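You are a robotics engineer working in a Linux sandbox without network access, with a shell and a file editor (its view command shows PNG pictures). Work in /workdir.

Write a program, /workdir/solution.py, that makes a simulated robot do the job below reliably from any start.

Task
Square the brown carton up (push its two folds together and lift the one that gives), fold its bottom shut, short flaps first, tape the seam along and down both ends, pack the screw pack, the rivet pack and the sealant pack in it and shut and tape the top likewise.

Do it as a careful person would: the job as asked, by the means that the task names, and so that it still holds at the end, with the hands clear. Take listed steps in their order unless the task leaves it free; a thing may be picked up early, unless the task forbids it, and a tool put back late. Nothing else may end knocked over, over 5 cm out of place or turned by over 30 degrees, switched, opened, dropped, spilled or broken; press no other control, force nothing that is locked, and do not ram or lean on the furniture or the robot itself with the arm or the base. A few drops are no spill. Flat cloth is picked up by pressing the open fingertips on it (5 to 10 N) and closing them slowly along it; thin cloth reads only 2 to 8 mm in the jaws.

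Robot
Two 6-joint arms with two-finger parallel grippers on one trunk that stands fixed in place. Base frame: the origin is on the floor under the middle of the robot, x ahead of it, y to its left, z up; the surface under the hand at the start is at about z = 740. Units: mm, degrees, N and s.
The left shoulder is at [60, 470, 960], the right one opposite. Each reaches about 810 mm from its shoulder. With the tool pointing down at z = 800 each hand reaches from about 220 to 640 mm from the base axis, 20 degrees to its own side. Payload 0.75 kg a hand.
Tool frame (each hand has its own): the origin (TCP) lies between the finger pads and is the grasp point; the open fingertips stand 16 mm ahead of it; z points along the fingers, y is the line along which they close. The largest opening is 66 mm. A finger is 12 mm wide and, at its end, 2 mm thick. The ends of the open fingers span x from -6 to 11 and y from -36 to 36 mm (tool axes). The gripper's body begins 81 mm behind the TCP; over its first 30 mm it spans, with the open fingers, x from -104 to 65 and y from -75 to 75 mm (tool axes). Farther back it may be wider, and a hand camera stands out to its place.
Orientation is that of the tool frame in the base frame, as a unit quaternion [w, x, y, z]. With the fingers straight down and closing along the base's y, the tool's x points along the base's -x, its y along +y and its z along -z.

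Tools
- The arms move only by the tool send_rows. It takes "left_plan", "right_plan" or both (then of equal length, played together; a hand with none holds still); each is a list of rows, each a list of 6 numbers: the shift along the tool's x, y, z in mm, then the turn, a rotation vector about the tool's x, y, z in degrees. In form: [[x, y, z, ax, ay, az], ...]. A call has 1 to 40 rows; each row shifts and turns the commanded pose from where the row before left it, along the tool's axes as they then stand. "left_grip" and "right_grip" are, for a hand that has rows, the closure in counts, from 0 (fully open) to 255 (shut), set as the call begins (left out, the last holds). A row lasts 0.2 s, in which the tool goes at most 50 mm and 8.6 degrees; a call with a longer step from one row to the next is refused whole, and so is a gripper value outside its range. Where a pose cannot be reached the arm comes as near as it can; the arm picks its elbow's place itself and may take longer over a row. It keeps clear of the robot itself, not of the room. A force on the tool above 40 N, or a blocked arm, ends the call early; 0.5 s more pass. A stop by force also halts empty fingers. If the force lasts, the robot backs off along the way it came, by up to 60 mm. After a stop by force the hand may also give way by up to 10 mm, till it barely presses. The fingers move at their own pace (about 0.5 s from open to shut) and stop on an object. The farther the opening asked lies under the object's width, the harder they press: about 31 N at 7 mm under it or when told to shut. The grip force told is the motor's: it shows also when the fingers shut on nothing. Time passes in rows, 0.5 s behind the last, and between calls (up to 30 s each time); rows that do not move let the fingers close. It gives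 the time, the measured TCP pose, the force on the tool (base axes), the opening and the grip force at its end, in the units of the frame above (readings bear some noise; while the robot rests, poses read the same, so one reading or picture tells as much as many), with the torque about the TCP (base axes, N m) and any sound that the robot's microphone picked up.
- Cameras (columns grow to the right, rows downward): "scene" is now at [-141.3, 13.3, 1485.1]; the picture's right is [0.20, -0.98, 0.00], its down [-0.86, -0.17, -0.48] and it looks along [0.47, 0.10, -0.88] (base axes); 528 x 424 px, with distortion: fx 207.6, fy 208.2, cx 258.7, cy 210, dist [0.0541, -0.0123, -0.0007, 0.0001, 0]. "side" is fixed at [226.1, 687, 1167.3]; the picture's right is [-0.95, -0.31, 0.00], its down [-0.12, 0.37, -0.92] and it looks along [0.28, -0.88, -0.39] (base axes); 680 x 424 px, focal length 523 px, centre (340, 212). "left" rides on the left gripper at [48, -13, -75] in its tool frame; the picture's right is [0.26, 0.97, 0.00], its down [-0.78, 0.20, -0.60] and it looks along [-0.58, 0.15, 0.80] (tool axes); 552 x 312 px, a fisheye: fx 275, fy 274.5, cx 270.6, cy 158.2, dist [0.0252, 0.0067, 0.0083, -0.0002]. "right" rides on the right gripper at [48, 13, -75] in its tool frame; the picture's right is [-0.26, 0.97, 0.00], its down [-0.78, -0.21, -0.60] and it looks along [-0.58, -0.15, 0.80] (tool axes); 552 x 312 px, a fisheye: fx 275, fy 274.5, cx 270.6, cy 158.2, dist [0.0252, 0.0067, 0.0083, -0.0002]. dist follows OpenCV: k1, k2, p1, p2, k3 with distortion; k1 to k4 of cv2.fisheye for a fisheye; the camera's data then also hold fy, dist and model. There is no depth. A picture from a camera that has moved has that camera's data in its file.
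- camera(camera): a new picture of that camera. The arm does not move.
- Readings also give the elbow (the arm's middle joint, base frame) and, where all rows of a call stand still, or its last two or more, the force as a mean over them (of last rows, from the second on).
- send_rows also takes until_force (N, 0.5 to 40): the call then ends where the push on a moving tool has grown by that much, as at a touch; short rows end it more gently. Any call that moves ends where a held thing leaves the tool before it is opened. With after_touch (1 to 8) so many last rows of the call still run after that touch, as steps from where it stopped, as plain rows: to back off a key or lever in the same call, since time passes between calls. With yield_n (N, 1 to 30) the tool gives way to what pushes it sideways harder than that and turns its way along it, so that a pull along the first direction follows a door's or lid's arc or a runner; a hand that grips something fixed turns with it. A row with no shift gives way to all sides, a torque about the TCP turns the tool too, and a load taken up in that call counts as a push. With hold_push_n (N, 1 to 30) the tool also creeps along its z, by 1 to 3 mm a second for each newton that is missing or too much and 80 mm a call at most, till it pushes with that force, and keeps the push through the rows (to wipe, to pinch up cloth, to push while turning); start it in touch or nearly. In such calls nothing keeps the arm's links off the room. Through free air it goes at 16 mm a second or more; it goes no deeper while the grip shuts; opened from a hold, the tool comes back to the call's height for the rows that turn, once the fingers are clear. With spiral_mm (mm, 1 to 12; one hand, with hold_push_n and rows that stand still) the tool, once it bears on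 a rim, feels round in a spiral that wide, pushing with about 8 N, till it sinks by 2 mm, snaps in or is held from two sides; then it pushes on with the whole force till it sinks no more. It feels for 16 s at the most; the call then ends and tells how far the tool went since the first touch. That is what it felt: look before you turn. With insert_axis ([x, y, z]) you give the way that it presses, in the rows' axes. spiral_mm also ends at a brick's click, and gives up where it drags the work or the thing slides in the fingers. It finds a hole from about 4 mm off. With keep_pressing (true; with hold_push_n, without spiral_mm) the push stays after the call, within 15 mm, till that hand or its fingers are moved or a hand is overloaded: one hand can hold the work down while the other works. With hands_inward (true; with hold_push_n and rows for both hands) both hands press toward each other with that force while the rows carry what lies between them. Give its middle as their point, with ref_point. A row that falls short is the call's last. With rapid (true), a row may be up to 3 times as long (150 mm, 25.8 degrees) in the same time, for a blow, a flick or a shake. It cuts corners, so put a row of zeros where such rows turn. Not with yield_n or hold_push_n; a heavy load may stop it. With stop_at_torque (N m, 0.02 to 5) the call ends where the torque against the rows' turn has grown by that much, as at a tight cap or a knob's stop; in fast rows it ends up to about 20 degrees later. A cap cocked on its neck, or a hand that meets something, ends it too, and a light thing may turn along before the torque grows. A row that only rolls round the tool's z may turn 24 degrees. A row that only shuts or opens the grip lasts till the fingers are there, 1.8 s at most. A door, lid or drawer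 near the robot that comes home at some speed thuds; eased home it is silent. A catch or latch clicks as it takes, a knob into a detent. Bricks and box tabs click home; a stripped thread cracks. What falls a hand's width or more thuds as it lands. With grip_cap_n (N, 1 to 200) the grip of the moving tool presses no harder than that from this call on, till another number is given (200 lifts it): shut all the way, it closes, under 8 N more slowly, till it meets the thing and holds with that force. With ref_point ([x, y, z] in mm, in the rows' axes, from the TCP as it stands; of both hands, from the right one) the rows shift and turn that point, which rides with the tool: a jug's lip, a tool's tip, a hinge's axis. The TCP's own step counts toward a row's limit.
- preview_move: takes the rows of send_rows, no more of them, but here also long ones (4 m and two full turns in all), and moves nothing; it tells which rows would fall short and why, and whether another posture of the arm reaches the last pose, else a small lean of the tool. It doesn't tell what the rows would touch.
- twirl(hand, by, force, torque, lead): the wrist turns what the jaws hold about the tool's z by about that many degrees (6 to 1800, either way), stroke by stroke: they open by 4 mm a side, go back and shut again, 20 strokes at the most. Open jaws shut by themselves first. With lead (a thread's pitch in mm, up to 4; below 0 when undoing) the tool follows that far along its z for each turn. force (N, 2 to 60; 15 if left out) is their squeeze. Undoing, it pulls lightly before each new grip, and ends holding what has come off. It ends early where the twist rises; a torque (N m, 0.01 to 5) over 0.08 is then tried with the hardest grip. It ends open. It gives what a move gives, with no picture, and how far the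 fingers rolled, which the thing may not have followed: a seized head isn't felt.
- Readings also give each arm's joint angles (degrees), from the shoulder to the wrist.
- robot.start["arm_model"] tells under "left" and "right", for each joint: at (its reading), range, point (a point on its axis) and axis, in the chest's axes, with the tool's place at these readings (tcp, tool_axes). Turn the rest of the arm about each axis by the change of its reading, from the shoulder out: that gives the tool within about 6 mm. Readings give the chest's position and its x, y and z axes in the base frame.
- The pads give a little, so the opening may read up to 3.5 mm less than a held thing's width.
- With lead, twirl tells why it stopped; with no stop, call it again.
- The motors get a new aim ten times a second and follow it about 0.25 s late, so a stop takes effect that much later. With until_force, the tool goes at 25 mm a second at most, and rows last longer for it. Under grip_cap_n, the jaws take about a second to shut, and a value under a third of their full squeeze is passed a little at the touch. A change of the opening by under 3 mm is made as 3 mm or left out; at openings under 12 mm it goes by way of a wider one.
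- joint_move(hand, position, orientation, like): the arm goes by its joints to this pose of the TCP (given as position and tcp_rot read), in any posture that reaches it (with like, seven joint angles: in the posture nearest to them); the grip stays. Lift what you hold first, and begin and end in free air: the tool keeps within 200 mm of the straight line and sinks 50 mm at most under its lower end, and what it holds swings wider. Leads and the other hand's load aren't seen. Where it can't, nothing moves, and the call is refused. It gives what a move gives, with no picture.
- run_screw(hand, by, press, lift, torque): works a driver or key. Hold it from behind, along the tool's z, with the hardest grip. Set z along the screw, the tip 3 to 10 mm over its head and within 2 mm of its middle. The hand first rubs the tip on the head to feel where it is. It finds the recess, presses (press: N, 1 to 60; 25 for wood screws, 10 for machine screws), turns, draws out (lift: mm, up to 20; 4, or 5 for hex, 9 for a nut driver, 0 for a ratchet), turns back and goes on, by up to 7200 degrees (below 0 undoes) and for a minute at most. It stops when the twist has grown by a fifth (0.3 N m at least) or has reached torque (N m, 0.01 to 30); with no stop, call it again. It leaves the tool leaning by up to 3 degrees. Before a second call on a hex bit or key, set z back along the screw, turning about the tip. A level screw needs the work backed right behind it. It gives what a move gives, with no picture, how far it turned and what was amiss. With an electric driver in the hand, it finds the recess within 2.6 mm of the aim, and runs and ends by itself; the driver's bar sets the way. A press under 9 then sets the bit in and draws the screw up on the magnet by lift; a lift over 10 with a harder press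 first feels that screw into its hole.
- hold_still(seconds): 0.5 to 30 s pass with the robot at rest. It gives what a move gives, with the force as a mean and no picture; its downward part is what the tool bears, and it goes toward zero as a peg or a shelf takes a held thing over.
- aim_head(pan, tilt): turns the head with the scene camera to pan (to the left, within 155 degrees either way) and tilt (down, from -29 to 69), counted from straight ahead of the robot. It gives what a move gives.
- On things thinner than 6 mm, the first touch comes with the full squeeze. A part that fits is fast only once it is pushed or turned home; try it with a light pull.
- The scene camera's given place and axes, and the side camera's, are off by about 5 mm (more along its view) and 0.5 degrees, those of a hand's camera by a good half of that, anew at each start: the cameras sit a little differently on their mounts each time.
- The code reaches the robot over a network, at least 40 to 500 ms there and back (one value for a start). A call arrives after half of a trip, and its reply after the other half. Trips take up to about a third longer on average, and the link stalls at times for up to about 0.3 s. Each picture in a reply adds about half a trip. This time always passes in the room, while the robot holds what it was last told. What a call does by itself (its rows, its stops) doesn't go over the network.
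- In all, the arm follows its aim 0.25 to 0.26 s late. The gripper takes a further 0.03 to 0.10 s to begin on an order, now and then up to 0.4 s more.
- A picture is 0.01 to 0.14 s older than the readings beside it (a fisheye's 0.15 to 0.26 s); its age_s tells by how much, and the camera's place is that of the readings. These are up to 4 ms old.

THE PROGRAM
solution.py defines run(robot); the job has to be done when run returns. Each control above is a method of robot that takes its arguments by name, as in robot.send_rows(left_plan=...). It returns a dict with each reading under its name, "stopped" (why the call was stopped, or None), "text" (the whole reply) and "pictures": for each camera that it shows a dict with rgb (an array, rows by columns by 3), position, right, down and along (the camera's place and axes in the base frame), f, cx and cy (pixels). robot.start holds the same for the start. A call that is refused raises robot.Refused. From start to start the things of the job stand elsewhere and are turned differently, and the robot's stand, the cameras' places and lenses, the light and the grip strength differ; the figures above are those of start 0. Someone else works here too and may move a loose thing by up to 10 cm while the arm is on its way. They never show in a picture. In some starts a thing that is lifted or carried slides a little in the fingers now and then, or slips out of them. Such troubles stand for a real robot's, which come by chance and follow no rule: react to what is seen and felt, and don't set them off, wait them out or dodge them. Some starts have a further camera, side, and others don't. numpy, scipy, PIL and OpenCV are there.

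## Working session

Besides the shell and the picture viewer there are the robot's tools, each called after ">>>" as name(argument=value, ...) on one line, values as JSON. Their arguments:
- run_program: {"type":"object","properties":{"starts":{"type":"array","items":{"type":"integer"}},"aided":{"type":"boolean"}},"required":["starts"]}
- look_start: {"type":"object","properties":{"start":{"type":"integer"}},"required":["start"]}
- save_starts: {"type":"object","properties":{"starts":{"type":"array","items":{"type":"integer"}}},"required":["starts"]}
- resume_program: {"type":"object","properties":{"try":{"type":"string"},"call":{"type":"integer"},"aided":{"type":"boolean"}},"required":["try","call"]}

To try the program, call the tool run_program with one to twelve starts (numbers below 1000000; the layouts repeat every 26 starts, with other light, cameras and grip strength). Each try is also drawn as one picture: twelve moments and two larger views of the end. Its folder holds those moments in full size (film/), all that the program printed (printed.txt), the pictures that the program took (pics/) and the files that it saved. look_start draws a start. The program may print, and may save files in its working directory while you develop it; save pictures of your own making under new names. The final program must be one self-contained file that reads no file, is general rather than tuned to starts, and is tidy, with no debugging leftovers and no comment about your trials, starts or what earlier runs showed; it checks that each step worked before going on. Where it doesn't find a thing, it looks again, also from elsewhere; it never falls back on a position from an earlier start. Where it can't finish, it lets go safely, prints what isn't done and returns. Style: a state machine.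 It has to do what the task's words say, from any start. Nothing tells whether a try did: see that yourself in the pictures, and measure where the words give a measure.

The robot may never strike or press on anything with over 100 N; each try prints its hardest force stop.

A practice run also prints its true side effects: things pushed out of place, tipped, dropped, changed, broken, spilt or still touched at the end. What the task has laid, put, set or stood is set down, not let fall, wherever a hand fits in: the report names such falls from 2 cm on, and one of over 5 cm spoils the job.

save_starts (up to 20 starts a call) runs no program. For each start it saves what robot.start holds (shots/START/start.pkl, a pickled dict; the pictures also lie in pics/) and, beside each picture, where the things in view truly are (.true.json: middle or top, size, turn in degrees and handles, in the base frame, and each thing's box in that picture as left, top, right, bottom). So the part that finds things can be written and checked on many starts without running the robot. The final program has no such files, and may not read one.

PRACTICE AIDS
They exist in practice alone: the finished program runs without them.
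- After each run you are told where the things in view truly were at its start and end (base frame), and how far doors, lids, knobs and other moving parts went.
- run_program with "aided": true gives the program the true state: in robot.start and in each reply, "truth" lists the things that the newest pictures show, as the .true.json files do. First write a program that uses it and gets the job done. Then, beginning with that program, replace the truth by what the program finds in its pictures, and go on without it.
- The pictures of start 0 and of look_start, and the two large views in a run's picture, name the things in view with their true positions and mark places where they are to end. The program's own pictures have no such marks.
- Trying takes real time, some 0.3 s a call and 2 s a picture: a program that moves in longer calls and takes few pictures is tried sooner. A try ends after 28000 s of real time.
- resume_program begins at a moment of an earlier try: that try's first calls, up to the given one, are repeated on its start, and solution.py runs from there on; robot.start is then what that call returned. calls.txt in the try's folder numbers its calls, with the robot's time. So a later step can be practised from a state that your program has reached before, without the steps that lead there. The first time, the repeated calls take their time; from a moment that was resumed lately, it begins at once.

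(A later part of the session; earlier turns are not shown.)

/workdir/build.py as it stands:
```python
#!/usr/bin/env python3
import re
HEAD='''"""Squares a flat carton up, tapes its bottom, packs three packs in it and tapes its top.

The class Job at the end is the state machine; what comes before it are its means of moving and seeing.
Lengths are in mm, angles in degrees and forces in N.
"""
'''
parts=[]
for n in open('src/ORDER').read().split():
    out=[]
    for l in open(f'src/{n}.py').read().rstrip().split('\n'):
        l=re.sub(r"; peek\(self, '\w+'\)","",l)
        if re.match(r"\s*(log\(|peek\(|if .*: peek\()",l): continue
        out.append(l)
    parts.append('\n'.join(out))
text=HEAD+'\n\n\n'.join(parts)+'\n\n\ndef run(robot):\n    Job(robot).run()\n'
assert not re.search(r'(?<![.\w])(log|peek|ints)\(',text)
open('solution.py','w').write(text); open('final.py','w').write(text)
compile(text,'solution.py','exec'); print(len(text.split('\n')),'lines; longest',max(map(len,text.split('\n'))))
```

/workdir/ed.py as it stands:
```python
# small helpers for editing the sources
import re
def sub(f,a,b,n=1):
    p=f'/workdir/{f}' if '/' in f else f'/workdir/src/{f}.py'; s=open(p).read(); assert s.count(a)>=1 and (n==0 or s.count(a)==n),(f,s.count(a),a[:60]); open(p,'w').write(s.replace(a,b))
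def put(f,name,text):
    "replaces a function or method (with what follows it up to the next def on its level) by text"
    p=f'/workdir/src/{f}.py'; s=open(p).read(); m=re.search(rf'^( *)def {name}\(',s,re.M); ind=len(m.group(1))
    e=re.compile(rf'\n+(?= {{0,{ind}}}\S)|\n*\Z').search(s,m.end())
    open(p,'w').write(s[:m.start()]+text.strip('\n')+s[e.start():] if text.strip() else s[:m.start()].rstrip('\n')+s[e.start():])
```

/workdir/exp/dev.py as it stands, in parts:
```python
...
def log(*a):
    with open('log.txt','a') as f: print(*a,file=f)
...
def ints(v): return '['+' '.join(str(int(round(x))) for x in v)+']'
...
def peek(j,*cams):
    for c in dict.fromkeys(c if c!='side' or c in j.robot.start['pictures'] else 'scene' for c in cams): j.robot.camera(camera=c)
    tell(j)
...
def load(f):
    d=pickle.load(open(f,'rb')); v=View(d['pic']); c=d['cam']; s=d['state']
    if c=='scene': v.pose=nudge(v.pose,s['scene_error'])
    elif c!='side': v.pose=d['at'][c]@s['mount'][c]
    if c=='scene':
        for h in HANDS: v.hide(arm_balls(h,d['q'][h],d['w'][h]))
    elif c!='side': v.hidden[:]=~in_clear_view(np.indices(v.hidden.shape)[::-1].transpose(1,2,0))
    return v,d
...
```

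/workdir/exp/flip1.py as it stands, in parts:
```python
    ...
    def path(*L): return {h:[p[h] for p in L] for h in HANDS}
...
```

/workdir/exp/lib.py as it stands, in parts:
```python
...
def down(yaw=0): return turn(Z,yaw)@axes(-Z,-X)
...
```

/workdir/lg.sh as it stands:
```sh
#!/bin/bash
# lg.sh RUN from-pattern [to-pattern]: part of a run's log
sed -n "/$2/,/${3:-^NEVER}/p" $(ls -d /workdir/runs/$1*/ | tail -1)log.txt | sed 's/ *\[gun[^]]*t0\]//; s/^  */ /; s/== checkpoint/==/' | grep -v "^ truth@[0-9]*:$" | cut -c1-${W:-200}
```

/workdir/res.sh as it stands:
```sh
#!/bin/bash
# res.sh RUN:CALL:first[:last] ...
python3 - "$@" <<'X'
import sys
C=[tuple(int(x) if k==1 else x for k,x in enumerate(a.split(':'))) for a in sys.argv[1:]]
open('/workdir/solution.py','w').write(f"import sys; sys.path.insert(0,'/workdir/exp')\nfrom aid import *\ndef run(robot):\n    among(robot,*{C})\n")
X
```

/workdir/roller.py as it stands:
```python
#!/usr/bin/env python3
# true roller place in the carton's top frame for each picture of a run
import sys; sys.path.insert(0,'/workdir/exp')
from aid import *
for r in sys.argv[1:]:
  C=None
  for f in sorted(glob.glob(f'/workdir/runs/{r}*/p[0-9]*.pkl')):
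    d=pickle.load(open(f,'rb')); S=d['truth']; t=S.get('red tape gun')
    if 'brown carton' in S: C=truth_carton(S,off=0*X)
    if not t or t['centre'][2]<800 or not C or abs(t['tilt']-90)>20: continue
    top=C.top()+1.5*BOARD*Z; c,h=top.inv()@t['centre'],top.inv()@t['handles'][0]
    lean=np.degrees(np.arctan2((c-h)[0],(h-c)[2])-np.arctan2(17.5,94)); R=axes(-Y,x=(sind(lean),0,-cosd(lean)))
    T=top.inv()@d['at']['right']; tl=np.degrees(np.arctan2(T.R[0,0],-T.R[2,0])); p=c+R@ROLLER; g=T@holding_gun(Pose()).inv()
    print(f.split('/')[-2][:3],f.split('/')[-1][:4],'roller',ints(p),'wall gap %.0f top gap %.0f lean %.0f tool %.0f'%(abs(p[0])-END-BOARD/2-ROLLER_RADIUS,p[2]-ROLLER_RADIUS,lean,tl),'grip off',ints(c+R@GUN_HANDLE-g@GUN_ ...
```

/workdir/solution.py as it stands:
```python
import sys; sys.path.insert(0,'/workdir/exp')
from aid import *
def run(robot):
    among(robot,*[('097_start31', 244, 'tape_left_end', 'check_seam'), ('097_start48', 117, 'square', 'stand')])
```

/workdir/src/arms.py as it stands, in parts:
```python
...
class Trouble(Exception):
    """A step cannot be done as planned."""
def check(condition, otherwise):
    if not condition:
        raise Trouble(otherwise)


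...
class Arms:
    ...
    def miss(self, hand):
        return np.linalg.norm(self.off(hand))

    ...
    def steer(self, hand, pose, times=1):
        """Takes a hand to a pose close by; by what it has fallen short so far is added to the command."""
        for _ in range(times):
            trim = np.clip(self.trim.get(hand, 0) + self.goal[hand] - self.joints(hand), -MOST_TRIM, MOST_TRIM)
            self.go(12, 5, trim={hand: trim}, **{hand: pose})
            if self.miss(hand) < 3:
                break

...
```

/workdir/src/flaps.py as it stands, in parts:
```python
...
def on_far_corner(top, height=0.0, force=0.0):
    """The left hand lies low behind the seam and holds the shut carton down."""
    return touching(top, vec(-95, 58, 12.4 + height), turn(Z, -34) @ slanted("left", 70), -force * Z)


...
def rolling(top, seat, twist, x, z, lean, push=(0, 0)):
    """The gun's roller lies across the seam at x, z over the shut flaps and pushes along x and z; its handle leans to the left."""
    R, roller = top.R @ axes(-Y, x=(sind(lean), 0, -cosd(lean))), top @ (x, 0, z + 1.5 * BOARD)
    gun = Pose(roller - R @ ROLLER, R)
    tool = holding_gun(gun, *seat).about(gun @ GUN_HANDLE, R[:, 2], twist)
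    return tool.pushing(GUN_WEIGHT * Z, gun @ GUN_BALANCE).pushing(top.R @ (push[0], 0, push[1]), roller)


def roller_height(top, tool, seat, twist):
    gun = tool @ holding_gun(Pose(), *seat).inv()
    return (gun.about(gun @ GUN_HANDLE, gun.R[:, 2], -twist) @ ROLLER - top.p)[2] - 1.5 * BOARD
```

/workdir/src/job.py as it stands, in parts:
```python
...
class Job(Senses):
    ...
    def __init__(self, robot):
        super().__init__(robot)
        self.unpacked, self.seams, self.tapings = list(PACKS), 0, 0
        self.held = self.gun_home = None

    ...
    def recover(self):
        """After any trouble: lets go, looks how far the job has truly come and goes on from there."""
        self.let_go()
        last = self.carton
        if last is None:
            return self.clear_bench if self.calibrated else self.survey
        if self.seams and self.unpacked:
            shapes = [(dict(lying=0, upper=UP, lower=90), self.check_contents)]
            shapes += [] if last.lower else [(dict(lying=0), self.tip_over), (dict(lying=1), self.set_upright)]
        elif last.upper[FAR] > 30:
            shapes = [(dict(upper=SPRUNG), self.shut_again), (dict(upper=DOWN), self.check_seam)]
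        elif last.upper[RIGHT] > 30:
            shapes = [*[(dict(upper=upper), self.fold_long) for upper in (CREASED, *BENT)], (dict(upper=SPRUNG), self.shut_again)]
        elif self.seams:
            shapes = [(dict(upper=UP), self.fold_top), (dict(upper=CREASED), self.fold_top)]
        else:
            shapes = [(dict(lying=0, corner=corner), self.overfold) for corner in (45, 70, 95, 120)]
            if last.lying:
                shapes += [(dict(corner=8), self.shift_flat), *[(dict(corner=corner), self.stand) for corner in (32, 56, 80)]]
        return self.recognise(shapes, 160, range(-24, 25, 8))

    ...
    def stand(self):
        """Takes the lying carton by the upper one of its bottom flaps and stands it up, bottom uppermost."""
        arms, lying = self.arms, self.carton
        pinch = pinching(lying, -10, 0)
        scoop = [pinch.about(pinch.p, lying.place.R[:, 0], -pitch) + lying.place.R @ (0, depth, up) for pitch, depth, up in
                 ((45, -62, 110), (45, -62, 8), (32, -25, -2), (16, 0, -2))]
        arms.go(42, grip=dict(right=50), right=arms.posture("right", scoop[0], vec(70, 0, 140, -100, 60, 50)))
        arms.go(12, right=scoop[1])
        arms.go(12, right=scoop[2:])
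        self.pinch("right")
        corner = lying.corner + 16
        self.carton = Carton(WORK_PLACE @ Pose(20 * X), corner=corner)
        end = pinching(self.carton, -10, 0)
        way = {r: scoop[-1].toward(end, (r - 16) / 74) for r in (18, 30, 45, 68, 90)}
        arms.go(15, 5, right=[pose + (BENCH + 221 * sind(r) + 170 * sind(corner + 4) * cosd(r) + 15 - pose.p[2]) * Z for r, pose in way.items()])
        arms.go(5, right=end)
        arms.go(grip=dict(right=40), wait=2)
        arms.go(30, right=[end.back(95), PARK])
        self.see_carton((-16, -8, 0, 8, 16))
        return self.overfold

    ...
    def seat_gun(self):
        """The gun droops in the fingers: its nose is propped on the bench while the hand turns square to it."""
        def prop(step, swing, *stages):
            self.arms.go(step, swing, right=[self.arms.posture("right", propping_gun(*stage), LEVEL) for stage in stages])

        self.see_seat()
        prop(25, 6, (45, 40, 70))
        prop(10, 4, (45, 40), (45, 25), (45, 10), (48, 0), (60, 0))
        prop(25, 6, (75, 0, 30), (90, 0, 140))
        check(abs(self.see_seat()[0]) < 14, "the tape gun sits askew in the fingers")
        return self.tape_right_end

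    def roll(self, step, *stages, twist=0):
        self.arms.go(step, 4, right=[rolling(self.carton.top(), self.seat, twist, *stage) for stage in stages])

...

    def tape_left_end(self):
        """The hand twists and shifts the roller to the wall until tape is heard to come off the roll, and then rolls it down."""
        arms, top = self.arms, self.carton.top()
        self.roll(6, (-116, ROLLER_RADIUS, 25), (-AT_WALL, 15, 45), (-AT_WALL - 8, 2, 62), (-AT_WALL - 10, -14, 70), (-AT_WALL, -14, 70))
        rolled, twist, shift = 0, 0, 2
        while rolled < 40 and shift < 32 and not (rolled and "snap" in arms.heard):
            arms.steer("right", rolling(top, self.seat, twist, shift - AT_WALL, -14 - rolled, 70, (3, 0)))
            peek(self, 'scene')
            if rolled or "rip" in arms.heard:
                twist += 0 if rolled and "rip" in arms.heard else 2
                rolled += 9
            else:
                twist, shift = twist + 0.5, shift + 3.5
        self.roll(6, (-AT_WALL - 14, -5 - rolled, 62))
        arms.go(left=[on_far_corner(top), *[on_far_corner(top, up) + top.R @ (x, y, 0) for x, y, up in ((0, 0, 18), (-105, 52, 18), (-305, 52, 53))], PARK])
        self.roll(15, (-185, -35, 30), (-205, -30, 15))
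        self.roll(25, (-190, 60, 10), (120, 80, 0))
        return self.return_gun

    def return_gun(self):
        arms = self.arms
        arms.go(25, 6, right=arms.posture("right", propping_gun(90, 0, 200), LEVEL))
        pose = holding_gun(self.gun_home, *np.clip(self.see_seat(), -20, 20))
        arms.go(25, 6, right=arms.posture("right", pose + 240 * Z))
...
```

```bash
cd /workdir; W=150 ./lg.sh 101_start48 0 14 | head -13; ./roller.py 100_start31 | cut -c5-140; W=150 ./lg.sh 100_start31 0 70 | grep -v truth | grep "^#\|tape" | sed -n '1,14p;24,40p'
```

```text
case ('097_start48', 117, 'square', 'stand')
-- square
#118 t208 L[420 84 826] e[-1 -2 1] a0 F[1 0 2] w4 R[483 -371 832] e[2 1 0] a0 F[1 -1 2] w45
#119 t210 L[421 83 762] e[0 1 -1] a0 F[-3 2 4] w4 R[481 -369 768] e[1 -1 -1] a0 F[-1 0 2] w45
#120 t211 L[422 82 758] e[1 1 3] a0 F[-6 7 12] w4 R[478 -367 753] e[-2 1 -5] a0 F[1 1 6] w45
#122 t221 L[427 71 757] e[5 0 1] a1 F[1 16 6] w2 R[478 -350 784] e[-1 4 2] a1 F[4 -15 3] w45
 truth@123: [carton 440 -62 742 y-82 t0] lw=13
#124 t224 L[427 70 758] e[4 -1 1] a1 F[-1 7 8] w3 R[474 -329 838] e[-1 -2 -4] a1 F[0 -7 -1] w45
 truth@125: [carton 439 -63 742 y-82 t0] lw=34
407.1943818271105 13.338059230719068
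#127 t236 L[426 70 758] e[4 0 1] a1 F[-2 3 5] w4 R[477 -337 828] e[1 -1 0] a0 F[0 1 2] w45
 truth@128: [carton 441 -64 742 y-82 t0] lw=30
#129 t239 L[417 86 873] e[-3 -4 -3] a1 F[1 -1 -3] w4 R[480 -349 958] e[2 0 -2] a0 F[0 0 -3] w45
p248 roller [-139 13 -20] wall gap 3 top gap -33 lean 70 tool 70 grip off [6 8 -11] w22 carton off [-7 -5]
p250 roller [-136 10 -18] wall gap 0 top gap -30 lean 70 tool 71 grip off [7 8 -10] w22 carton off [-7 -5]
p252 roller [-137 5 -18] wall gap 1 top gap -30 lean 71 tool 71 grip off [6 8 -11] w22 carton off [-7 -5]
p254 roller [-137 2 -17] wall gap 1 top gap -30 lean 71 tool 71 grip off [6 9 -11] w22 carton off [-7 -5]
p256 roller [-138 1 -19] wall gap 1 top gap -32 lean 70 tool 71 grip off [6 9 -11] w22 carton off [-7 -5]
p258 roller [-138 0 -30] wall gap 2 top gap -43 lean 67 tool 72 grip off [7 10 -11] w23 carton off [-7 -5]
p260 roller [-136 7 -42] wall gap 0 top gap -55 lean 63 tool 73 grip off [7 10 -11] w25 carton off [-7 -5]
p262 roller [-137 6 -44] wall gap 0 top gap -56 lean 62 tool 74 grip off [8 10 -12] w25 carton off [-7 -5]
p264 roller [-136 7 -59] wall gap 0 top gap -72 lean 63 tool 77 grip off [8 9 -12] w26 carton off [-7 -5]
p266 roller [-136 7 -72] wall gap 0 top gap -84 lean 63 tool 79 grip off [8 9 -12] w26 carton off [-7 -5]
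p268 roller [-137 6 -74] wall gap 0 top gap -87 lean 63 tool 81 grip off [8 9 -12] w27 carton off [-7 -5]
p276 roller [332 21 6] wall gap 196 top gap -6 lean -6 tool -1 grip off [-1 -8 -13] w22 carton off [-3 -5]
case ('097_start31', 244, 'tape_left_end', 'check_seam')
-- tape_left_end
#246 t567 R[298 137 1002] e[-5 2 -11] a1 F[1 11 -8] w22
#247 t568 R[313 130 1012] e[9 -3 0] a1 F[2 10 -7] w22
#249 t569 R[312 127 1013] e[7 -2 1] a1 F[2 10 -7] w22
#251 t571 R[306 126 1013] e[0 0 0] a0 F[2 11 -7] w22
#253 t572 R[303 125 1014] e[-4 2 2] a1 F[2 12 -7] w22
#255 t574 R[302 123 1015] e[-6 3 3] a1 F[0 13 -7] w22
#257 t575 R[302 120 1011] e[-8 3 -1] a1 F[-1 13 -7] w23
#259 t577 R[311 113 1011] e[0 0 -1] a0 F[0 13 -7] w25 heard: rip
#261 t578 R[311 113 1012] e[0 -1 9] a1 F[-1 5 -3] w25
#263 t580 R[311 114 995] e[0 0 1] a0 F[-2 2 -2] w26
#265 t581 R[311 114 982] e[1 0 -2] a0 F[-2 2 -2] w26
#267 t582 R[310 115 978] e[0 1 3] a0 F[-1 6 -1] w27
#280 t628 R[375 -468 1176] e[1 2 1] a0 F[0 -1 -3] w44
#283 t634 L[354 2 978] e[-5 -1 5] a1 F[-5 4 0] w66
#286 t640 L[374 470 1172] e[0 0 -3] a1 F[5 0 3] w66
#287 t641 L[373 473 1174] e[-1 3 -1] a1 F[-4 0 -4] w66
#288 t643 L[372 470 1174] e[-2 0 0] a0 F[5 0 3] w66
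 tape [169 174 171 162] [110 109 109 107] [215 216 220]
#289 t646 R[473 -315 962] e[0 6 1] a1 F[-8 0 1] w66
#292 t651 R[375 -467 1175] e[2 3 1] a1 F[4 1 4] w66
 tape [136 133 120 98] [116 116 117 122] [269 265 264]
```

```bash
cd /workdir && python3 - <<'E'
from ed import *
put('job','tape_left_end','''
    def tape_left_end(self):
        """The roller is brought to the wall until tape is heard to come off the roll or the gun twists, and is then rolled down."""
        arms, top = self.arms, self.carton.top()
        self.roll(6, (-116, ROLLER_RADIUS, 25), (-AT_WALL, 15, 45), (-AT_WALL - 8, 2, 62), (-AT_WALL - 10, -14, 70), (-AT_WALL, -14, 70))
        rolled, twist, shift, before = 0, 0, 2, self.twist()
        while shift < 30 and rolled < 60 and roller_height(top, arms.at("right"), self.seat, self.twist() - before) > -45:
            arms.steer("right", rolling(top, self.seat, twist, shift - AT_WALL, -14 - rolled, 70, (3, 0)))
            log("      roller", ints([roller_height(top, arms.at("right"), self.seat, self.twist() - before), before, self.twist(), twist, shift]))
            ripping = "rip" in arms.heard
            if rolled and "snap" in arms.heard:
                break
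            if rolled or ripping or self.twist() > before + 4:
                rolled, twist = rolled + 9, twist + (0 if rolled and ripping else 2)
            else:
                shift, twist = shift + 3, twist + 0.7
        peek(self, 'side')
        self.roll(6, (-AT_WALL - 14, -50, 62))
        arms.go(left=[on_far_corner(top), *[on_far_corner(top, up) + top.R @ (x, y, 0) for x, y, up in ((0, 0, 18), (-105, 52, 18), (-305, 52, 53))], PARK])
        self.roll(15, (-185, -35, 30), (-205, -30, 15))
        self.roll(25, (-190, 60, 10), (120, 80, 0))
        return self.return_gun
''')
put('job','tape_right_end','''
    def twist(self):
        """A push on the roller twists the gun between the fingers, and their opening tells by how much."""
        return PAD_TWIST * np.clip(self.arms.width["right"] - self.handle_width, 0, 7)

    def tape_right_end(self):
        """Sets the roller on the wall and rolls it up to the edge."""
        arms, z = self.arms, -41
        self.roll(25, (AT_WALL + 60, 20, -30), (AT_WALL + 30, z, -45))
        check(arms.miss("right") < 22, "the tape gun has met something on its way")
        self.roll(6, (AT_WALL, z, -45, (-3, 0)))
        for _ in range(9):
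            self.roll(6, (AT_WALL, z, -45, (-6.5, 0)), twist=-self.twist())
            below = -roller_height(self.carton.top(), arms.at("right"), self.seat, -self.twist())
            if below < 12:
                return self.tape_seam
            z += min(below - 7, 13)
        raise Trouble("the roller does not get up the wall")
''')
sub('job','''"the tape gun sits askew in the fingers")
''','''"the tape gun sits askew in the fingers")
        self.handle_width = self.arms.width["right"]
''')
sub('job','self.held = self.gun_home = None','self.held = self.gun_home = self.handle_width = None')
E
sed -n '/^def find_carton/,/^def /p' src/fit.py | head -30; python3 - <<'E'
import sys,glob,pickle; sys.path.insert(0,'/workdir/exp')
from aid import *
for f in sorted(glob.glob('/workdir/runs/098_start48/p[0-9]*.pkl')):
    d=pickle.load(open(f,'rb')); c=d['state'].get('carton'); print(f[-20:],c and (c.lying,round(c.corner)))
E
```

```text
def find_carton(view, guess, reach, yaws=(0,), corners=(0,)):
    """The carton near a guess, with its flaps as in that, and how well it fits."""
    shape = lambda x, y, yaw, corner=guess.corner: guess.but(place=on_bench(x, y, yaw), corner=corner)
    fit = Fit(view, view.card_in_glare, lambda *numbers: [panel.corners() for panel in shape(*numbers).panels()])
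    count = 3 + (len(corners) > 1)
    numbers = fit.search([(*guess.place.p[:2], yaw_of(guess.place) + yaw, guess.corner + corner)[:count] for yaw in yaws for corner in corners], reach)
    numbers, share = fit.refine(numbers, vec(20, 20, 8, 10)[:count])
    return shape(*numbers), share


def support(view, carton):
art48/p123_scene.pkl None
art48/p125_scene.pkl None
art48/p128_scene.pkl None
art48/p131_scene.pkl (1, 34)
art48/p133_scene.pkl (1, 34)
tart48/p137_left.pkl (1, 34)
art48/p141_right.pkl (1, 34)
art48/p143_scene.pkl (1, 34)
art48/p146_scene.pkl (1, 34)
art48/p150_scene.pkl (1, 2)
```

```bash
cd /workdir && for d in runs/09[67]_start*; do echo -n "$(basename $d | cut -c10-): "; awk '/^-- seat_gun/{s=1} s&&/^#/{w=$0} /^-- tape_right_end/{s=0; match(w,/ w[0-9]+/); printf "(%s)", substr(w,RSTART+2,RLENGTH-2)} /^-- tape_left_end/{f=1;next} /^==/{if(f)printf " | "; f=0} f&&/^#/&&/R\[/{match($0,/ w[0-9]+/); printf "%s", substr($0,RSTART+3,RLENGTH-3)}' $d/log.txt; echo; done | paste - - | column -t -s$'\t'
```

```text
bash: column: command not found
```

```bash
cd /workdir; for d in runs/09[67]_start*; do echo -n "$(basename $d | cut -c10-): "; awk '/^-- seat_gun/{s=1} s&&/^#/{w=$0} /^-- tape_right_end/{s=0; match(w,/ w[0-9]+/); printf "(%s)", substr(w,RSTART+2,RLENGTH-2)} /^-- tape_left_end/{f=1;next} /^==/{if(f)printf " | "; f=0} f&&/^#/&&/R\[/{match($0,/ w[0-9]+/); printf "%s", substr($0,RSTART+3,RLENGTH-3)}' $d/log.txt; echo; done
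```

```text
220: (22)
221: 
223: (22)2222222222 | (22)2222222222 | 
26: 
27: (22)222233332 | (22)
29: 
30: (22)2222222222 | (22)2222222222 | 
34: (22)2222222222 | (22)22222223222 | 
35: 
37: (22)2223333322 | (22)2222333322 | 
40: 
48: (22)222344422 | (22)223333322 | (22)222334422 | (22)223344566789522 | 
220: (22)2222222222 | (22)2222222222 | 
221: (22)2222233322 | (22)2222333322 | 
26: (22)2222333322 | (22)222222222 | 
29: (22)2233333332 | (22)22233344445542 | 
31: (22)222222222222222 | (22)222222222222222 | (22)222222222222222 | (22)
33: (22)222222222 | (22)2222222222 | 
35: (22)222222222 | (22)222222222 | 
40: (22)2222333322 | (22)2222333322 | 
42: (22)222222222 | (22)222233344455522 | 
43: (22)222333445556653 | (22)2222233444443 | 
44: (22)2222333332 | (22)2222222222 | 
48: 
```

```bash
cd /workdir && python3 - <<'E'
from ed import *
sub('job','rolled, twist, shift, before = 0, 0, 2, self.twist()','rolled, twist, shift = 0, 0, 2')
sub('job','self.twist() - before), before,','self.twist()),')
sub('job','self.twist() - before','self.twist()')
sub('job','self.twist() > before + 4','self.twist() > 4')
sub('job','''        arms, lying = self.arms, self.carton
''','''        arms, lying = self.arms, self.carton
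        if lying.corner < 18:
            return self.shift_flat
''')
sub('job','''shapes += [(dict(corner=8), self.shift_flat), *[(dict(corner=corner), self.stand) for corner in (32, 56, 80)]]''','''shapes += [(dict(corner=corner), self.stand) for corner in (8, 32, 56, 80)]''')
E
grep -n "after keep_shut" runs/097_start31/log.txt | head -1; ./res.sh 097_start31:$(grep "after keep_shut" runs/097_start31/log.txt | head -1 | awk '{print $3}'):fetch_gun:check_seam && ./dry.py 2>&1 | tail -2; ./build.py && python3 -m pyflakes solution.py 2>&1 | head; cp -r src src_bak14
```

```text
200:== checkpoint 206 after keep_shut
dry ok, time 136
1694 lines; longest 169
python3.13: No module named pyflakes
```

>>> run_program(starts=[224,225,226,227,228,229,230,231,232,233,234,235])

```text
start 224: the program ran to its end; ended at 596 s after 274 calls; force stops 0; side effects: parcel screws is still touched; parcel rivets is still touched; parcel sealant is still touched; picture: runs/102_start224/film.png
truly, at the start (base frame, mm): screw pack middle [320.0, 26.0, 760.0], turned -114.0 degrees; brown carton inside top [392.0, -208.0, 828.0], turned -94.0 degrees; rivet pack middle [347.0, 119.0, 758.0], turned -107.0 degrees; sealant pack middle [514.0, 20.0, 757.0], turned -34.0 degrees; brown carton front bottom flap middle [343.0, -205.0, 742.0], turned to 0.0 degrees (shut 90.0, open 0.0); brown carton back wall middle [425.0, -381.0, 752.0], turned to 178.0 degrees (shut 90.0, open 0.0); brown carton back bottom flap middle [331.0, -374.0, 752.0], turned to 0.0 degrees (shut 90.0, open 0.0); brown carton left wall middle [438.0, -176.0, 749.0], turned to 2.0 degrees (shut 90.0, open 0.0); brown carton left bottom flap middle [349.0, -170.0, 749.0], turned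 to 0.0 degrees (shut 90.0, open 0.0); brown carton front top flap middle [530.0, -217.0, 742.0], turned to 0.0 degrees (shut 90.0, open 0.0); brown carton back top flap middle [519.0, -387.0, 752.0], turned to 0.0 degrees (shut 90.0, open 0.0); brown carton left top flap middle [528.0, -182.0, 749.0], turned to 0.0 degrees (shut 90.0, open 0.0); red tape gun middle [390.0, -624.0, 769.0], turned 7.0 degrees; carton leaflet middle [747.0, -149.0, 873.0], turned -98.0 degrees
truly, at the end (base frame, mm): brown carton middle [395.0, -160.0, 876.0], turned -60.0 degrees; screw pack middle [86.0, -85.0, 853.0], turned -87.0 degrees; brown carton inside top [470.0, -116.0, 921.0], turned -60.0 degrees; rivet pack middle [87.0, 5.0, 851.0], turned -86.0 degrees; sealant pack middle [80.0, 91.0, 850.0], turned -88.0 degrees; brown carton front bottom flap middle [392.0, -161.0, 970.0], turned to -3.2 degrees (shut 90.0, open 0.0); brown carton right bottom flap middle [525.0, -207.0, 957.0], turned to 39.1 degrees (shut 90.0, open 0.0); brown carton right wall middle [536.0, -233.0, 876.0], turned to 82.1 degrees (shut 90.0, open 0.0); red tape gun middle [390.0, -624.0, 769.0], turned 7.0 degrees
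truly, parts that move: brown carton front bottom flap turns from 90 (shut) to 0 (open) degrees: 0 at the start, -15.2 to 4.2 on the way, -3.2 at the end; brown carton back wall turns from 90 (shut) to 0 (open) degrees: 178 at the start, 45 to 178 on the way, 97.9 at the end; brown carton back bottom flap turns from 90 (shut) to 0 (open) degrees: 0 at the start, -9.8 to 1.7 on the way, -3.8 at the end; brown carton left wall turns from 90 (shut) to 0 (open) degrees: 2 at the start, 2 to 135 on the way, 82.1 at the end; brown carton left bottom flap turns from 90 (shut) to 0 (open) degrees: 0 at the start, 0 to 83 on the way, 36 at the end; brown carton front top flap turns from 90 (shut) to 0 (open) degrees: 0 at the start, -1.4 to 3.1 on the way, 0.3 at the end; brown carton back top flap turns from 90 (shut) to 0 (open) degrees: 0 at the start, -0.7 to 2.5 on the way, 0.9 at the end; brown carton left top flap turns from 90 (shut) to 0 (open) degrees: 0 at the start, -0.4 to 0 on the way, -0.4 at the end
fold_right: the carton is not as it should be
fold_long: the carton is not as it should be
fold_long: the right hand cannot get to [ 586. -261.  998.]
fold_long: the right hand cannot get to [ 602. -248.  998.]
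fold_long: the right hand cannot get to [ 617. -240.  998.]
fold_long: the right hand cannot get to [ 627. -240.  998.]
fold_long: the right hand cannot get to [ 635. -235.  998.]
fold_long: the right hand cannot get to [ 644. -228.  998.]
fold_long: the right hand cannot get to [ 577. -286.  935.]
fold_long: the right hand cannot get to [ 578. -286.  935.]
fold_long: the right hand cannot get to [ 578. -286.  935.]
Not done: shutting and taping its bottom, packing the screw pack, packing the rivet pack, packing the sealant pack, shutting and taping its top

start 225: the program ran to its end; ended at 566 s after 283 calls; force stops 0; side effects: parcel screws is still touched; parcel rivets is still touched; parcel sealant is still touched; picture: runs/102_start225/film.png
truly, at the start (base frame, mm): brown carton middle [495.0, -259.0, 742.0], turned -110.0 degrees; screw pack middle [351.0, -55.0, 760.0], turned 163.0 degrees; brown carton inside top [453.0, -244.0, 828.0], turned -110.0 degrees; rivet pack middle [416.0, 86.0, 758.0], turned -93.0 degrees; sealant pack middle [526.0, -26.0, 757.0], turned 164.0 degrees; brown carton back wall middle [436.0, -419.0, 752.0], turned to 178.0 degrees (shut 90.0, open 0.0); brown carton back bottom flap middle [348.0, -387.0, 752.0], turned to 0.0 degrees (shut 90.0, open 0.0); brown carton right bottom flap middle [340.0, -421.0, 745.0], turned to -0.0 degrees (shut 90.0, open 0.0); brown carton front bottom flap middle [406.0, -227.0, 742.0], turned to 0.0 degrees (shut 90.0, open 0.0); brown carton left wall middle [507.0, -226.0, 749.0], turned to 2.0 degrees (shut 90.0, open 0.0); brown carton left bottom flap middle [422.0, -195.0, 749.0], turned to 0.0 degrees (shut 90.0, open 0.0); brown carton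 back top flap middle [524.0, -451.0, 752.0], turned to 0.0 degrees (shut 90.0, open 0.0); brown carton front top flap middle [583.0, -292.0, 742.0], turned to 0.0 degrees (shut 90.0, open 0.0); brown carton left top flap middle [591.0, -257.0, 749.0], turned to 0.0 degrees (shut 90.0, open 0.0); red tape gun middle [465.0, -690.0, 769.0], turned 4.0 degrees; carton leaflet middle [783.0, -120.0, 873.0], turned -82.0 degrees
truly, at the end (base frame, mm): brown carton middle [359.0, -143.0, 742.0], turned -83.0 degrees; screw pack middle [89.0, -78.0, 853.0], turned 97.0 degrees; brown carton inside top [315.0, -148.0, 828.0], turned -83.0 degrees; rivet pack middle [89.0, 99.0, 851.0], turned -92.0 degrees; sealant pack middle [72.0, 17.0, 850.0], turned 72.0 degrees; brown carton back wall middle [379.0, -306.0, 787.0], turned to 165.8 degrees (shut 90.0, open 0.0); brown carton back bottom flap middle [286.0, -318.0, 788.0], turned to -0.6 degrees (shut 90.0, open 0.0); brown carton right wall middle [384.0, -344.0, 763.0], turned to 14.2 degrees (shut 90.0, open 0.0); brown carton right bottom flap middle [294.0, -355.0, 763.0], turned to 1.0 degrees (shut 90.0, open 0.0); brown carton back top flap middle [472.0, -295.0, 788.0], turned to -0.9 degrees (shut 90.0, open 0.0)
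truly, parts that move: brown carton back wall turns from 90 (shut) to 0 (open) degrees: 178 at the start, 120.7 to 178 on the way, 165.8 at the end; brown carton back bottom flap turns from 90 (shut) to 0 (open) degrees: 0 at the start, -9.4 to 0 on the way, -0.6 at the end; brown carton right bottom flap turns from 90 (shut) to 0 (open) degrees: -0 at the start, -0.1 to 1 on the way, 1 at the end; brown carton front bottom flap turns from 90 (shut) to 0 (open) degrees: 0 at the start, -0.5 to 0.5 on the way, 0.5 at the end; brown carton left wall turns from 90 (shut) to 0 (open) degrees: 2 at the start, 2 to 59.3 on the way, 14.2 at the end; brown carton left bottom flap turns from 90 (shut) to 0 (open) degrees: 0 at the start, -0.6 to 0 on the way, -0.6 at the end; brown carton back top flap turns from 90 (shut) to 0 (open) degrees: 0 at the start, -0.9 to 0 on the way, -0.9 at the end; brown carton front top flap turns from 90 (shut) to 0 (open) degrees: 0 at the start, 0 to 3.6 on the way, 0.5 at the end
stand: the carton is not as it should be
recover: the carton cannot be made out
recover: the carton cannot be made out
recover: the carton cannot be made out
recover: the carton cannot be made out
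recover: the carton cannot be made out
recover: the carton cannot be made out
recover: the carton cannot be made out
recover: the carton cannot be made out
recover: the carton cannot be made out
recover: the carton cannot be made out
Not done: shutting and taping its bottom, packing the screw pack, packing the rivet pack, packing the sealant pack, shutting and taping its top

start 226: the program ran to its end; ended at 335 s after 147 calls; force stops 0; side effects: parcel screws is still touched; parcel rivets is still touched; picture: runs/102_start226/film.png
truly, at the start (base frame, mm): brown carton middle [449.0, -107.0, 742.0], turned -71.0 degrees; screw pack middle [339.0, 102.0, 760.0], turned 69.0 degrees; brown carton inside top [407.0, -122.0, 828.0], turned -71.0 degrees; rivet pack middle [458.0, 218.0, 758.0], turned -76.0 degrees; sealant pack middle [596.0, 115.0, 757.0], turned -71.0 degrees; brown carton left bottom flap middle [353.0, -104.0, 749.0], turned to 0.0 degrees (shut 90.0, open 0.0); brown carton front bottom flap middle [361.0, -138.0, 742.0], turned to 0.0 degrees (shut 90.0, open 0.0); brown carton left wall middle [438.0, -74.0, 749.0], turned to 2.0 degrees (shut 90.0, open 0.0); brown carton back bottom flap middle [417.0, -299.0, 752.0], turned to 0.0 degrees (shut 90.0, open 0.0); brown carton left top flap middle [523.0, -44.0, 749.0], turned to 0.0 degrees (shut 90.0, open 0.0); brown carton back wall middle [506.0, -267.0, 752.0], turned to 178.0 degrees (shut 90.0, open 0.0); brown carton right bottom flap middle [433.0, -330.0, 745.0], turned to -0.0 degrees (shut 90.0, open 0.0); brown carton front top flap middle [538.0, -76.0, 742.0], turned to 0.0 degrees (shut 90.0, open 0.0); brown carton right wall middle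 [518.0, -301.0, 745.0], turned to 2.0 degrees (shut 90.0, open 0.0); brown carton back top flap middle [594.0, -236.0, 752.0], turned to 0.0 degrees (shut 90.0, open 0.0); brown carton right top flap middle [602.0, -271.0, 745.0], turned to -0.0 degrees (shut 90.0, open 0.0)
truly, at the end (base frame, mm): screw pack middle [78.0, -103.0, 853.0], turned 94.0 degrees; brown carton inside top [407.0, -122.0, 828.0], turned -71.0 degrees; rivet pack middle [79.0, -14.0, 851.0], turned -88.0 degrees; sealant pack middle [596.0, 115.0, 757.0], turned -71.0 degrees; red tape gun middle [477.0, -524.0, 769.0], turned -5.0 degrees
truly, parts that move: brown carton left bottom flap turns from 90 (shut) to 0 (open) degrees: 0 at the start, 0 to 0 on the way, 0 at the end; brown carton front bottom flap turns from 90 (shut) to 0 (open) degrees: 0 at the start, 0 to 0 on the way, 0 at the end; brown carton left wall turns from 90 (shut) to 0 (open) degrees: 2 at the start, 2 to 2 on the way, 2 at the end; brown carton back bottom flap turns from 90 (shut) to 0 (open) degrees: 0 at the start, 0 to 0 on the way, 0 at the end; brown carton left top flap turns from 90 (shut) to 0 (open) degrees: 0 at the start, 0 to 0 on the way, 0 at the end; brown carton back wall turns from 90 (shut) to 0 (open) degrees: 178 at the start, 178 to 178 on the way, 178 at the end; brown carton right bottom flap turns from 90 (shut) to 0 (open) degrees: -0 at the start, -0 to -0 on the way, -0 at the end; brown carton front top flap turns from 90 (shut) to 0 (open) degrees: 0 at the start, 0 to 0 on the way, 0 at the end
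clear_bench: the sealant pack is no longer where it was
clear_bench: the sealant pack is no longer where it was
clear_bench: the sealant pack is no longer where it was
clear_bench: the sealant pack is no longer where it was
clear_bench: the sealant pack is no longer where it was
clear_bench: the sealant pack is no longer where it was
clear_bench: the sealant pack is no longer where it was
clear_bench: the sealant pack is no longer where it was
Not done: squaring the carton up, shutting and taping its bottom, packing the screw pack, packing the rivet pack, packing the sealant pack, shutting and taping its top

start 227: the program ran to its end; ended at 729 s after 338 calls; force stops 0; side effects: parcel screws is still touched; parcel rivets is still touched; parcel sealant is still touched; picture: runs/102_start227/film.png
truly, at the start (base frame, mm): brown carton middle [513.0, -264.0, 742.0], turned -76.0 degrees; screw pack middle [304.0, -59.0, 760.0], turned -160.0 degrees; brown carton inside top [470.0, -275.0, 828.0], turned -76.0 degrees; rivet pack middle [415.0, 69.0, 758.0], turned -105.0 degrees; sealant pack middle [519.0, -39.0, 757.0], turned 173.0 degrees; brown carton back bottom flap middle [463.0, -451.0, 752.0], turned to 0.0 degrees (shut 90.0, open 0.0); brown carton front bottom flap middle [422.0, -286.0, 742.0], turned to 0.0 degrees (shut 90.0, open 0.0); brown carton right bottom flap middle [475.0, -485.0, 745.0], turned to -0.0 degrees (shut 90.0, open 0.0); brown carton left bottom flap middle [418.0, -251.0, 749.0], turned to 0.0 degrees (shut 90.0, open 0.0); brown carton left wall middle [505.0, -230.0, 749.0], turned to 2.0 degrees (shut 90.0, open 0.0); brown carton back wall middle [554.0, -429.0, 752.0], turned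 to 178.0 degrees (shut 90.0, open 0.0); brown carton right wall middle [563.0, -463.0, 745.0], turned to 2.0 degrees (shut 90.0, open 0.0); brown carton left top flap middle [592.0, -208.0, 749.0], turned to 0.0 degrees (shut 90.0, open 0.0); red tape gun middle [378.0, -654.0, 769.0], turned -9.0 degrees; brown carton back top flap middle [645.0, -406.0, 752.0], turned to 0.0 degrees (shut 90.0, open 0.0); brown carton front top flap middle [605.0, -242.0, 742.0], turned to 0.0 degrees (shut 90.0, open 0.0)
truly, at the end (base frame, mm): brown carton middle [355.0, -262.0, 876.0], turned -66.0 degrees; screw pack middle [70.0, -80.0, 859.0], turned -56.0 degrees; brown carton inside top [434.0, -227.0, 921.0], turned -66.0 degrees; rivet pack middle [84.0, 92.0, 851.0], turned -86.0 degrees; sealant pack middle [68.0, 14.0, 850.0], turned 69.0 degrees; brown carton right bottom flap middle [477.0, -324.0, 966.0], turned to -1.3 degrees (shut 90.0, open 0.0); brown carton front bottom flap middle [355.0, -262.0, 970.0], turned to 0.3 degrees (shut 90.0, open 0.0); brown carton right wall middle [476.0, -323.0, 876.0], turned to 101.4 degrees (shut 90.0, open 0.0); brown carton back bottom flap middle [495.0, -162.0, 970.0], turned to 1.4 degrees (shut 90.0, open 0.0); brown carton left bottom flap middle [376.0, -102.0, 966.0], turned to 0.8 degrees (shut 90.0, open 0.0); brown carton right top flap middle [476.0, -322.0, 787.0], turned to 0.5 degrees (shut 90.0, open 0.0); brown carton front top flap middle [355.0, -262.0, 783.0], turned to 0.4 degrees (shut 90.0, open 0.0); brown carton back wall middle [496.0, -161.0, 876.0], turned to 78.6 degrees (shut 90.0, open 0.0)
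truly, parts that move: brown carton back bottom flap turns from 90 (shut) to 0 (open) degrees: 0 at the start, -9.6 to 3.4 on the way, 1.4 at the end; brown carton front bottom flap turns from 90 (shut) to 0 (open) degrees: 0 at the start, 0 to 0.4 on the way, 0.3 at the end; brown carton right bottom flap turns from 90 (shut) to 0 (open) degrees: -0 at the start, -1.5 to -0 on the way, -1.3 at the end; brown carton left bottom flap turns from 90 (shut) to 0 (open) degrees: 0 at the start, -0.4 to 2.3 on the way, 0.8 at the end; brown carton left wall turns from 90 (shut) to 0 (open) degrees: 2 at the start, 2 to 135 on the way, 101.4 at the end; brown carton back wall turns from 90 (shut) to 0 (open) degrees: 178 at the start, 45 to 178 on the way, 78.6 at the end; brown carton right wall turns from 90 (shut) to 0 (open) degrees: 2 at the start, 2 to 135 on the way, 101.4 at the end; brown carton left top flap turns from 90 (shut) to 0 (open) degrees: 0 at the start, -1.5 to 0 on the way, -1.2 at the end
clear_bench: the fingers have not got round the screw pack
clear_bench: the screw pack is not to be seen
clear_bench: the screw pack is not to be seen
clear_bench: the screw pack is not to be seen
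fold_left: the carton is not as it should be
fold_left: the carton is not as it should be
fold_left: the carton is not as it should be
fold_left: the carton is not as it should be
fold_left: the carton is not as it should be
fold_left: the carton is not as it should be
fold_left: the carton is not as it should be
Not done: shutting and taping its bottom, packing the screw pack, packing the rivet pack, packing the sealant pack, shutting and taping its top

start 228: the program ran to its end; ended at 775 s after 342 calls; force stops 0; side effects: parcel screws is still touched; parcel rivets is still touched; parcel sealant is still touched; picture: runs/102_start228/film.png
truly, at the start (base frame, mm): brown carton middle [403.0, -225.0, 742.0], turned -104.0 degrees; screw pack middle [308.0, 17.0, 760.0], turned 162.0 degrees; brown carton inside top [359.0, -215.0, 828.0], turned -104.0 degrees; rivet pack middle [362.0, 123.0, 758.0], turned -94.0 degrees; sealant pack middle [499.0, 42.0, 757.0], turned 33.0 degrees; brown carton left wall middle [411.0, -191.0, 749.0], turned to 2.0 degrees (shut 90.0, open 0.0); brown carton back wall middle [362.0, -390.0, 752.0], turned to 178.0 degrees (shut 90.0, open 0.0); brown carton front top flap middle [494.0, -248.0, 742.0], turned to 0.0 degrees (shut 90.0, open 0.0); brown carton left top flap middle [498.0, -213.0, 749.0], turned to 0.0 degrees (shut 90.0, open 0.0); brown carton back top flap middle [453.0, -413.0, 752.0], turned to 0.0 degrees (shut 90.0, open 0.0); brown carton front bottom flap middle [311.0, -203.0, 742.0], turned to 0.0 degrees (shut 90.0, open 0.0); brown carton left bottom flap middle [324.0, -170.0, 749.0], turned to 0.0 degrees (shut 90.0, open 0.0); brown carton back bottom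 flap middle [271.0, -368.0, 752.0], turned to 0.0 degrees (shut 90.0, open 0.0); carton leaflet middle [704.0, -226.0, 873.0], turned -87.0 degrees; red tape gun middle [394.0, -617.0, 769.0], turned 12.0 degrees
truly, at the end (base frame, mm): brown carton middle [363.0, -275.0, 876.0], turned -60.0 degrees; screw pack middle [77.0, -88.0, 853.0], turned 92.0 degrees; brown carton inside top [439.0, -233.0, 921.0], turned -60.0 degrees; rivet pack middle [78.0, 2.0, 851.0], turned -86.0 degrees; sealant pack middle [87.0, 96.0, 850.0], turned 94.0 degrees; brown carton right bottom flap middle [491.0, -326.0, 966.0], turned to 0.0 degrees (shut 90.0, open 0.0); brown carton front bottom flap middle [363.0, -275.0, 970.0], turned to 0.3 degrees (shut 90.0, open 0.0); brown carton right wall middle [491.0, -326.0, 876.0], turned to 99.9 degrees (shut 90.0, open 0.0); brown carton back bottom flap middle [497.0, -166.0, 970.0], turned to 1.2 degrees (shut 90.0, open 0.0); brown carton left bottom flap middle [370.0, -114.0, 966.0], turned to -0.6 degrees (shut 90.0, open 0.0); brown carton right top flap middle [490.0, -326.0, 787.0], turned to 0.6 degrees (shut 90.0, open 0.0); red tape gun middle [394.0, -617.0, 769.0], turned 12.0 degrees; brown carton front top flap middle [364.0, -275.0, 783.0], turned to 0.6 degrees (shut 90.0, open 0.0); brown carton back wall middle [497.0, -165.0, 876.0], turned to 80.1 degrees (shut 90.0, open 0.0)
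truly, parts that move: brown carton left wall turns from 90 (shut) to 0 (open) degrees: 2 at the start, 2 to 135 on the way, 99.9 at the end; brown carton back wall turns from 90 (shut) to 0 (open) degrees: 178 at the start, 45 to 178 on the way, 80.1 at the end; brown carton front top flap turns from 90 (shut) to 0 (open) degrees: 0 at the start, 0 to 2 on the way, 0.6 at the end; brown carton left top flap turns from 90 (shut) to 0 (open) degrees: 0 at the start, -0.6 to 0 on the way, -0.5 at the end; brown carton back top flap turns from 90 (shut) to 0 (open) degrees: 0 at the start, -1.1 to 0.6 on the way, -0.3 at the end; brown carton front bottom flap turns from 90 (shut) to 0 (open) degrees: 0 at the start, 0 to 0.3 on the way, 0.3 at the end; brown carton left bottom flap turns from 90 (shut) to 0 (open) degrees: 0 at the start, -0.6 to 0 on the way, -0.6 at the end; brown carton back bottom flap turns from 90 (shut) to 0 (open) degrees: 0 at the start, -9.4 to 3.3 on the way, 1.2 at the end
fold_left: the carton is not as it should be
fold_left: the carton is not as it should be
fold_left: the carton is not as it should be
fold_left: the carton is not as it should be
fold_left: the carton is not as it should be
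fold_left: the carton is not as it should be
fold_left: the carton is not as it should be
fold_left: the carton is not as it should be
fold_left: the carton is not as it should be
fold_left: the carton is not as it should be
Not done: shutting and taping its bottom, packing the screw pack, packing the rivet pack, packing the sealant pack, shutting and taping its top

start 229: the program ran to its end; ended at 681 s after 324 calls; force stops 1, the hardest at 40 N; side effects: parcel screws is still touched; parcel rivets is still touched; parcel sealant is still touched; picture: runs/102_start229/film.png
truly, at the start (base frame, mm): brown carton middle [468.0, -131.0, 742.0], turned -100.0 degrees; screw pack middle [380.0, 103.0, 760.0], turned -5.0 degrees; brown carton inside top [424.0, -123.0, 828.0], turned -100.0 degrees; rivet pack middle [458.0, 229.0, 758.0], turned -88.0 degrees; sealant pack middle [559.0, 137.0, 757.0], turned 1.0 degrees; brown carton left bottom flap middle [385.0, -81.0, 749.0], turned to 0.0 degrees (shut 90.0, open 0.0); brown carton front bottom flap middle [375.0, -115.0, 742.0], turned to 0.0 degrees (shut 90.0, open 0.0); brown carton back bottom flap middle [346.0, -282.0, 752.0], turned to 0.0 degrees (shut 90.0, open 0.0); brown carton left wall middle [474.0, -97.0, 749.0], turned to 2.0 degrees (shut 90.0, open 0.0); brown carton right bottom flap middle [343.0, -317.0, 745.0], turned to -0.0 degrees (shut 90.0, open 0.0); brown carton back wall middle [438.0, -298.0, 752.0], turned to 178.0 degrees (shut 90.0, open 0.0); brown carton left top flap middle [562.0, -112.0, 749.0], turned to 0.0 degrees (shut 90.0, open 0.0); brown carton front top flap middle [560.0, -147.0, 742.0], turned to 0.0 degrees (shut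 90.0, open 0.0); brown carton back top flap middle [531.0, -315.0, 752.0], turned to 0.0 degrees (shut 90.0, open 0.0); carton leaflet middle [755.0, -40.0, 873.0], turned -92.0 degrees
truly, at the end (base frame, mm): brown carton middle [551.0, -145.0, 863.0], turned 126.0 degrees; screw pack middle [78.0, -98.0, 853.0], turned -90.0 degrees; brown carton inside top [537.0, -49.0, 871.0], turned 126.0 degrees; rivet pack middle [83.0, -10.0, 851.0], turned -90.0 degrees; sealant pack middle [73.0, 79.0, 850.0], turned 89.0 degrees; brown carton left top flap middle [433.0, -136.0, 984.0], turned to 0.0 degrees (shut 90.0, open 0.0); brown carton front top flap middle [475.0, -200.0, 863.0], turned to -0.8 degrees (shut 90.0, open 0.0); red tape gun middle [496.0, -516.0, 769.0], turned 6.0 degrees; brown carton left wall middle [506.0, -84.0, 984.0], turned to 84.7 degrees (shut 90.0, open 0.0)
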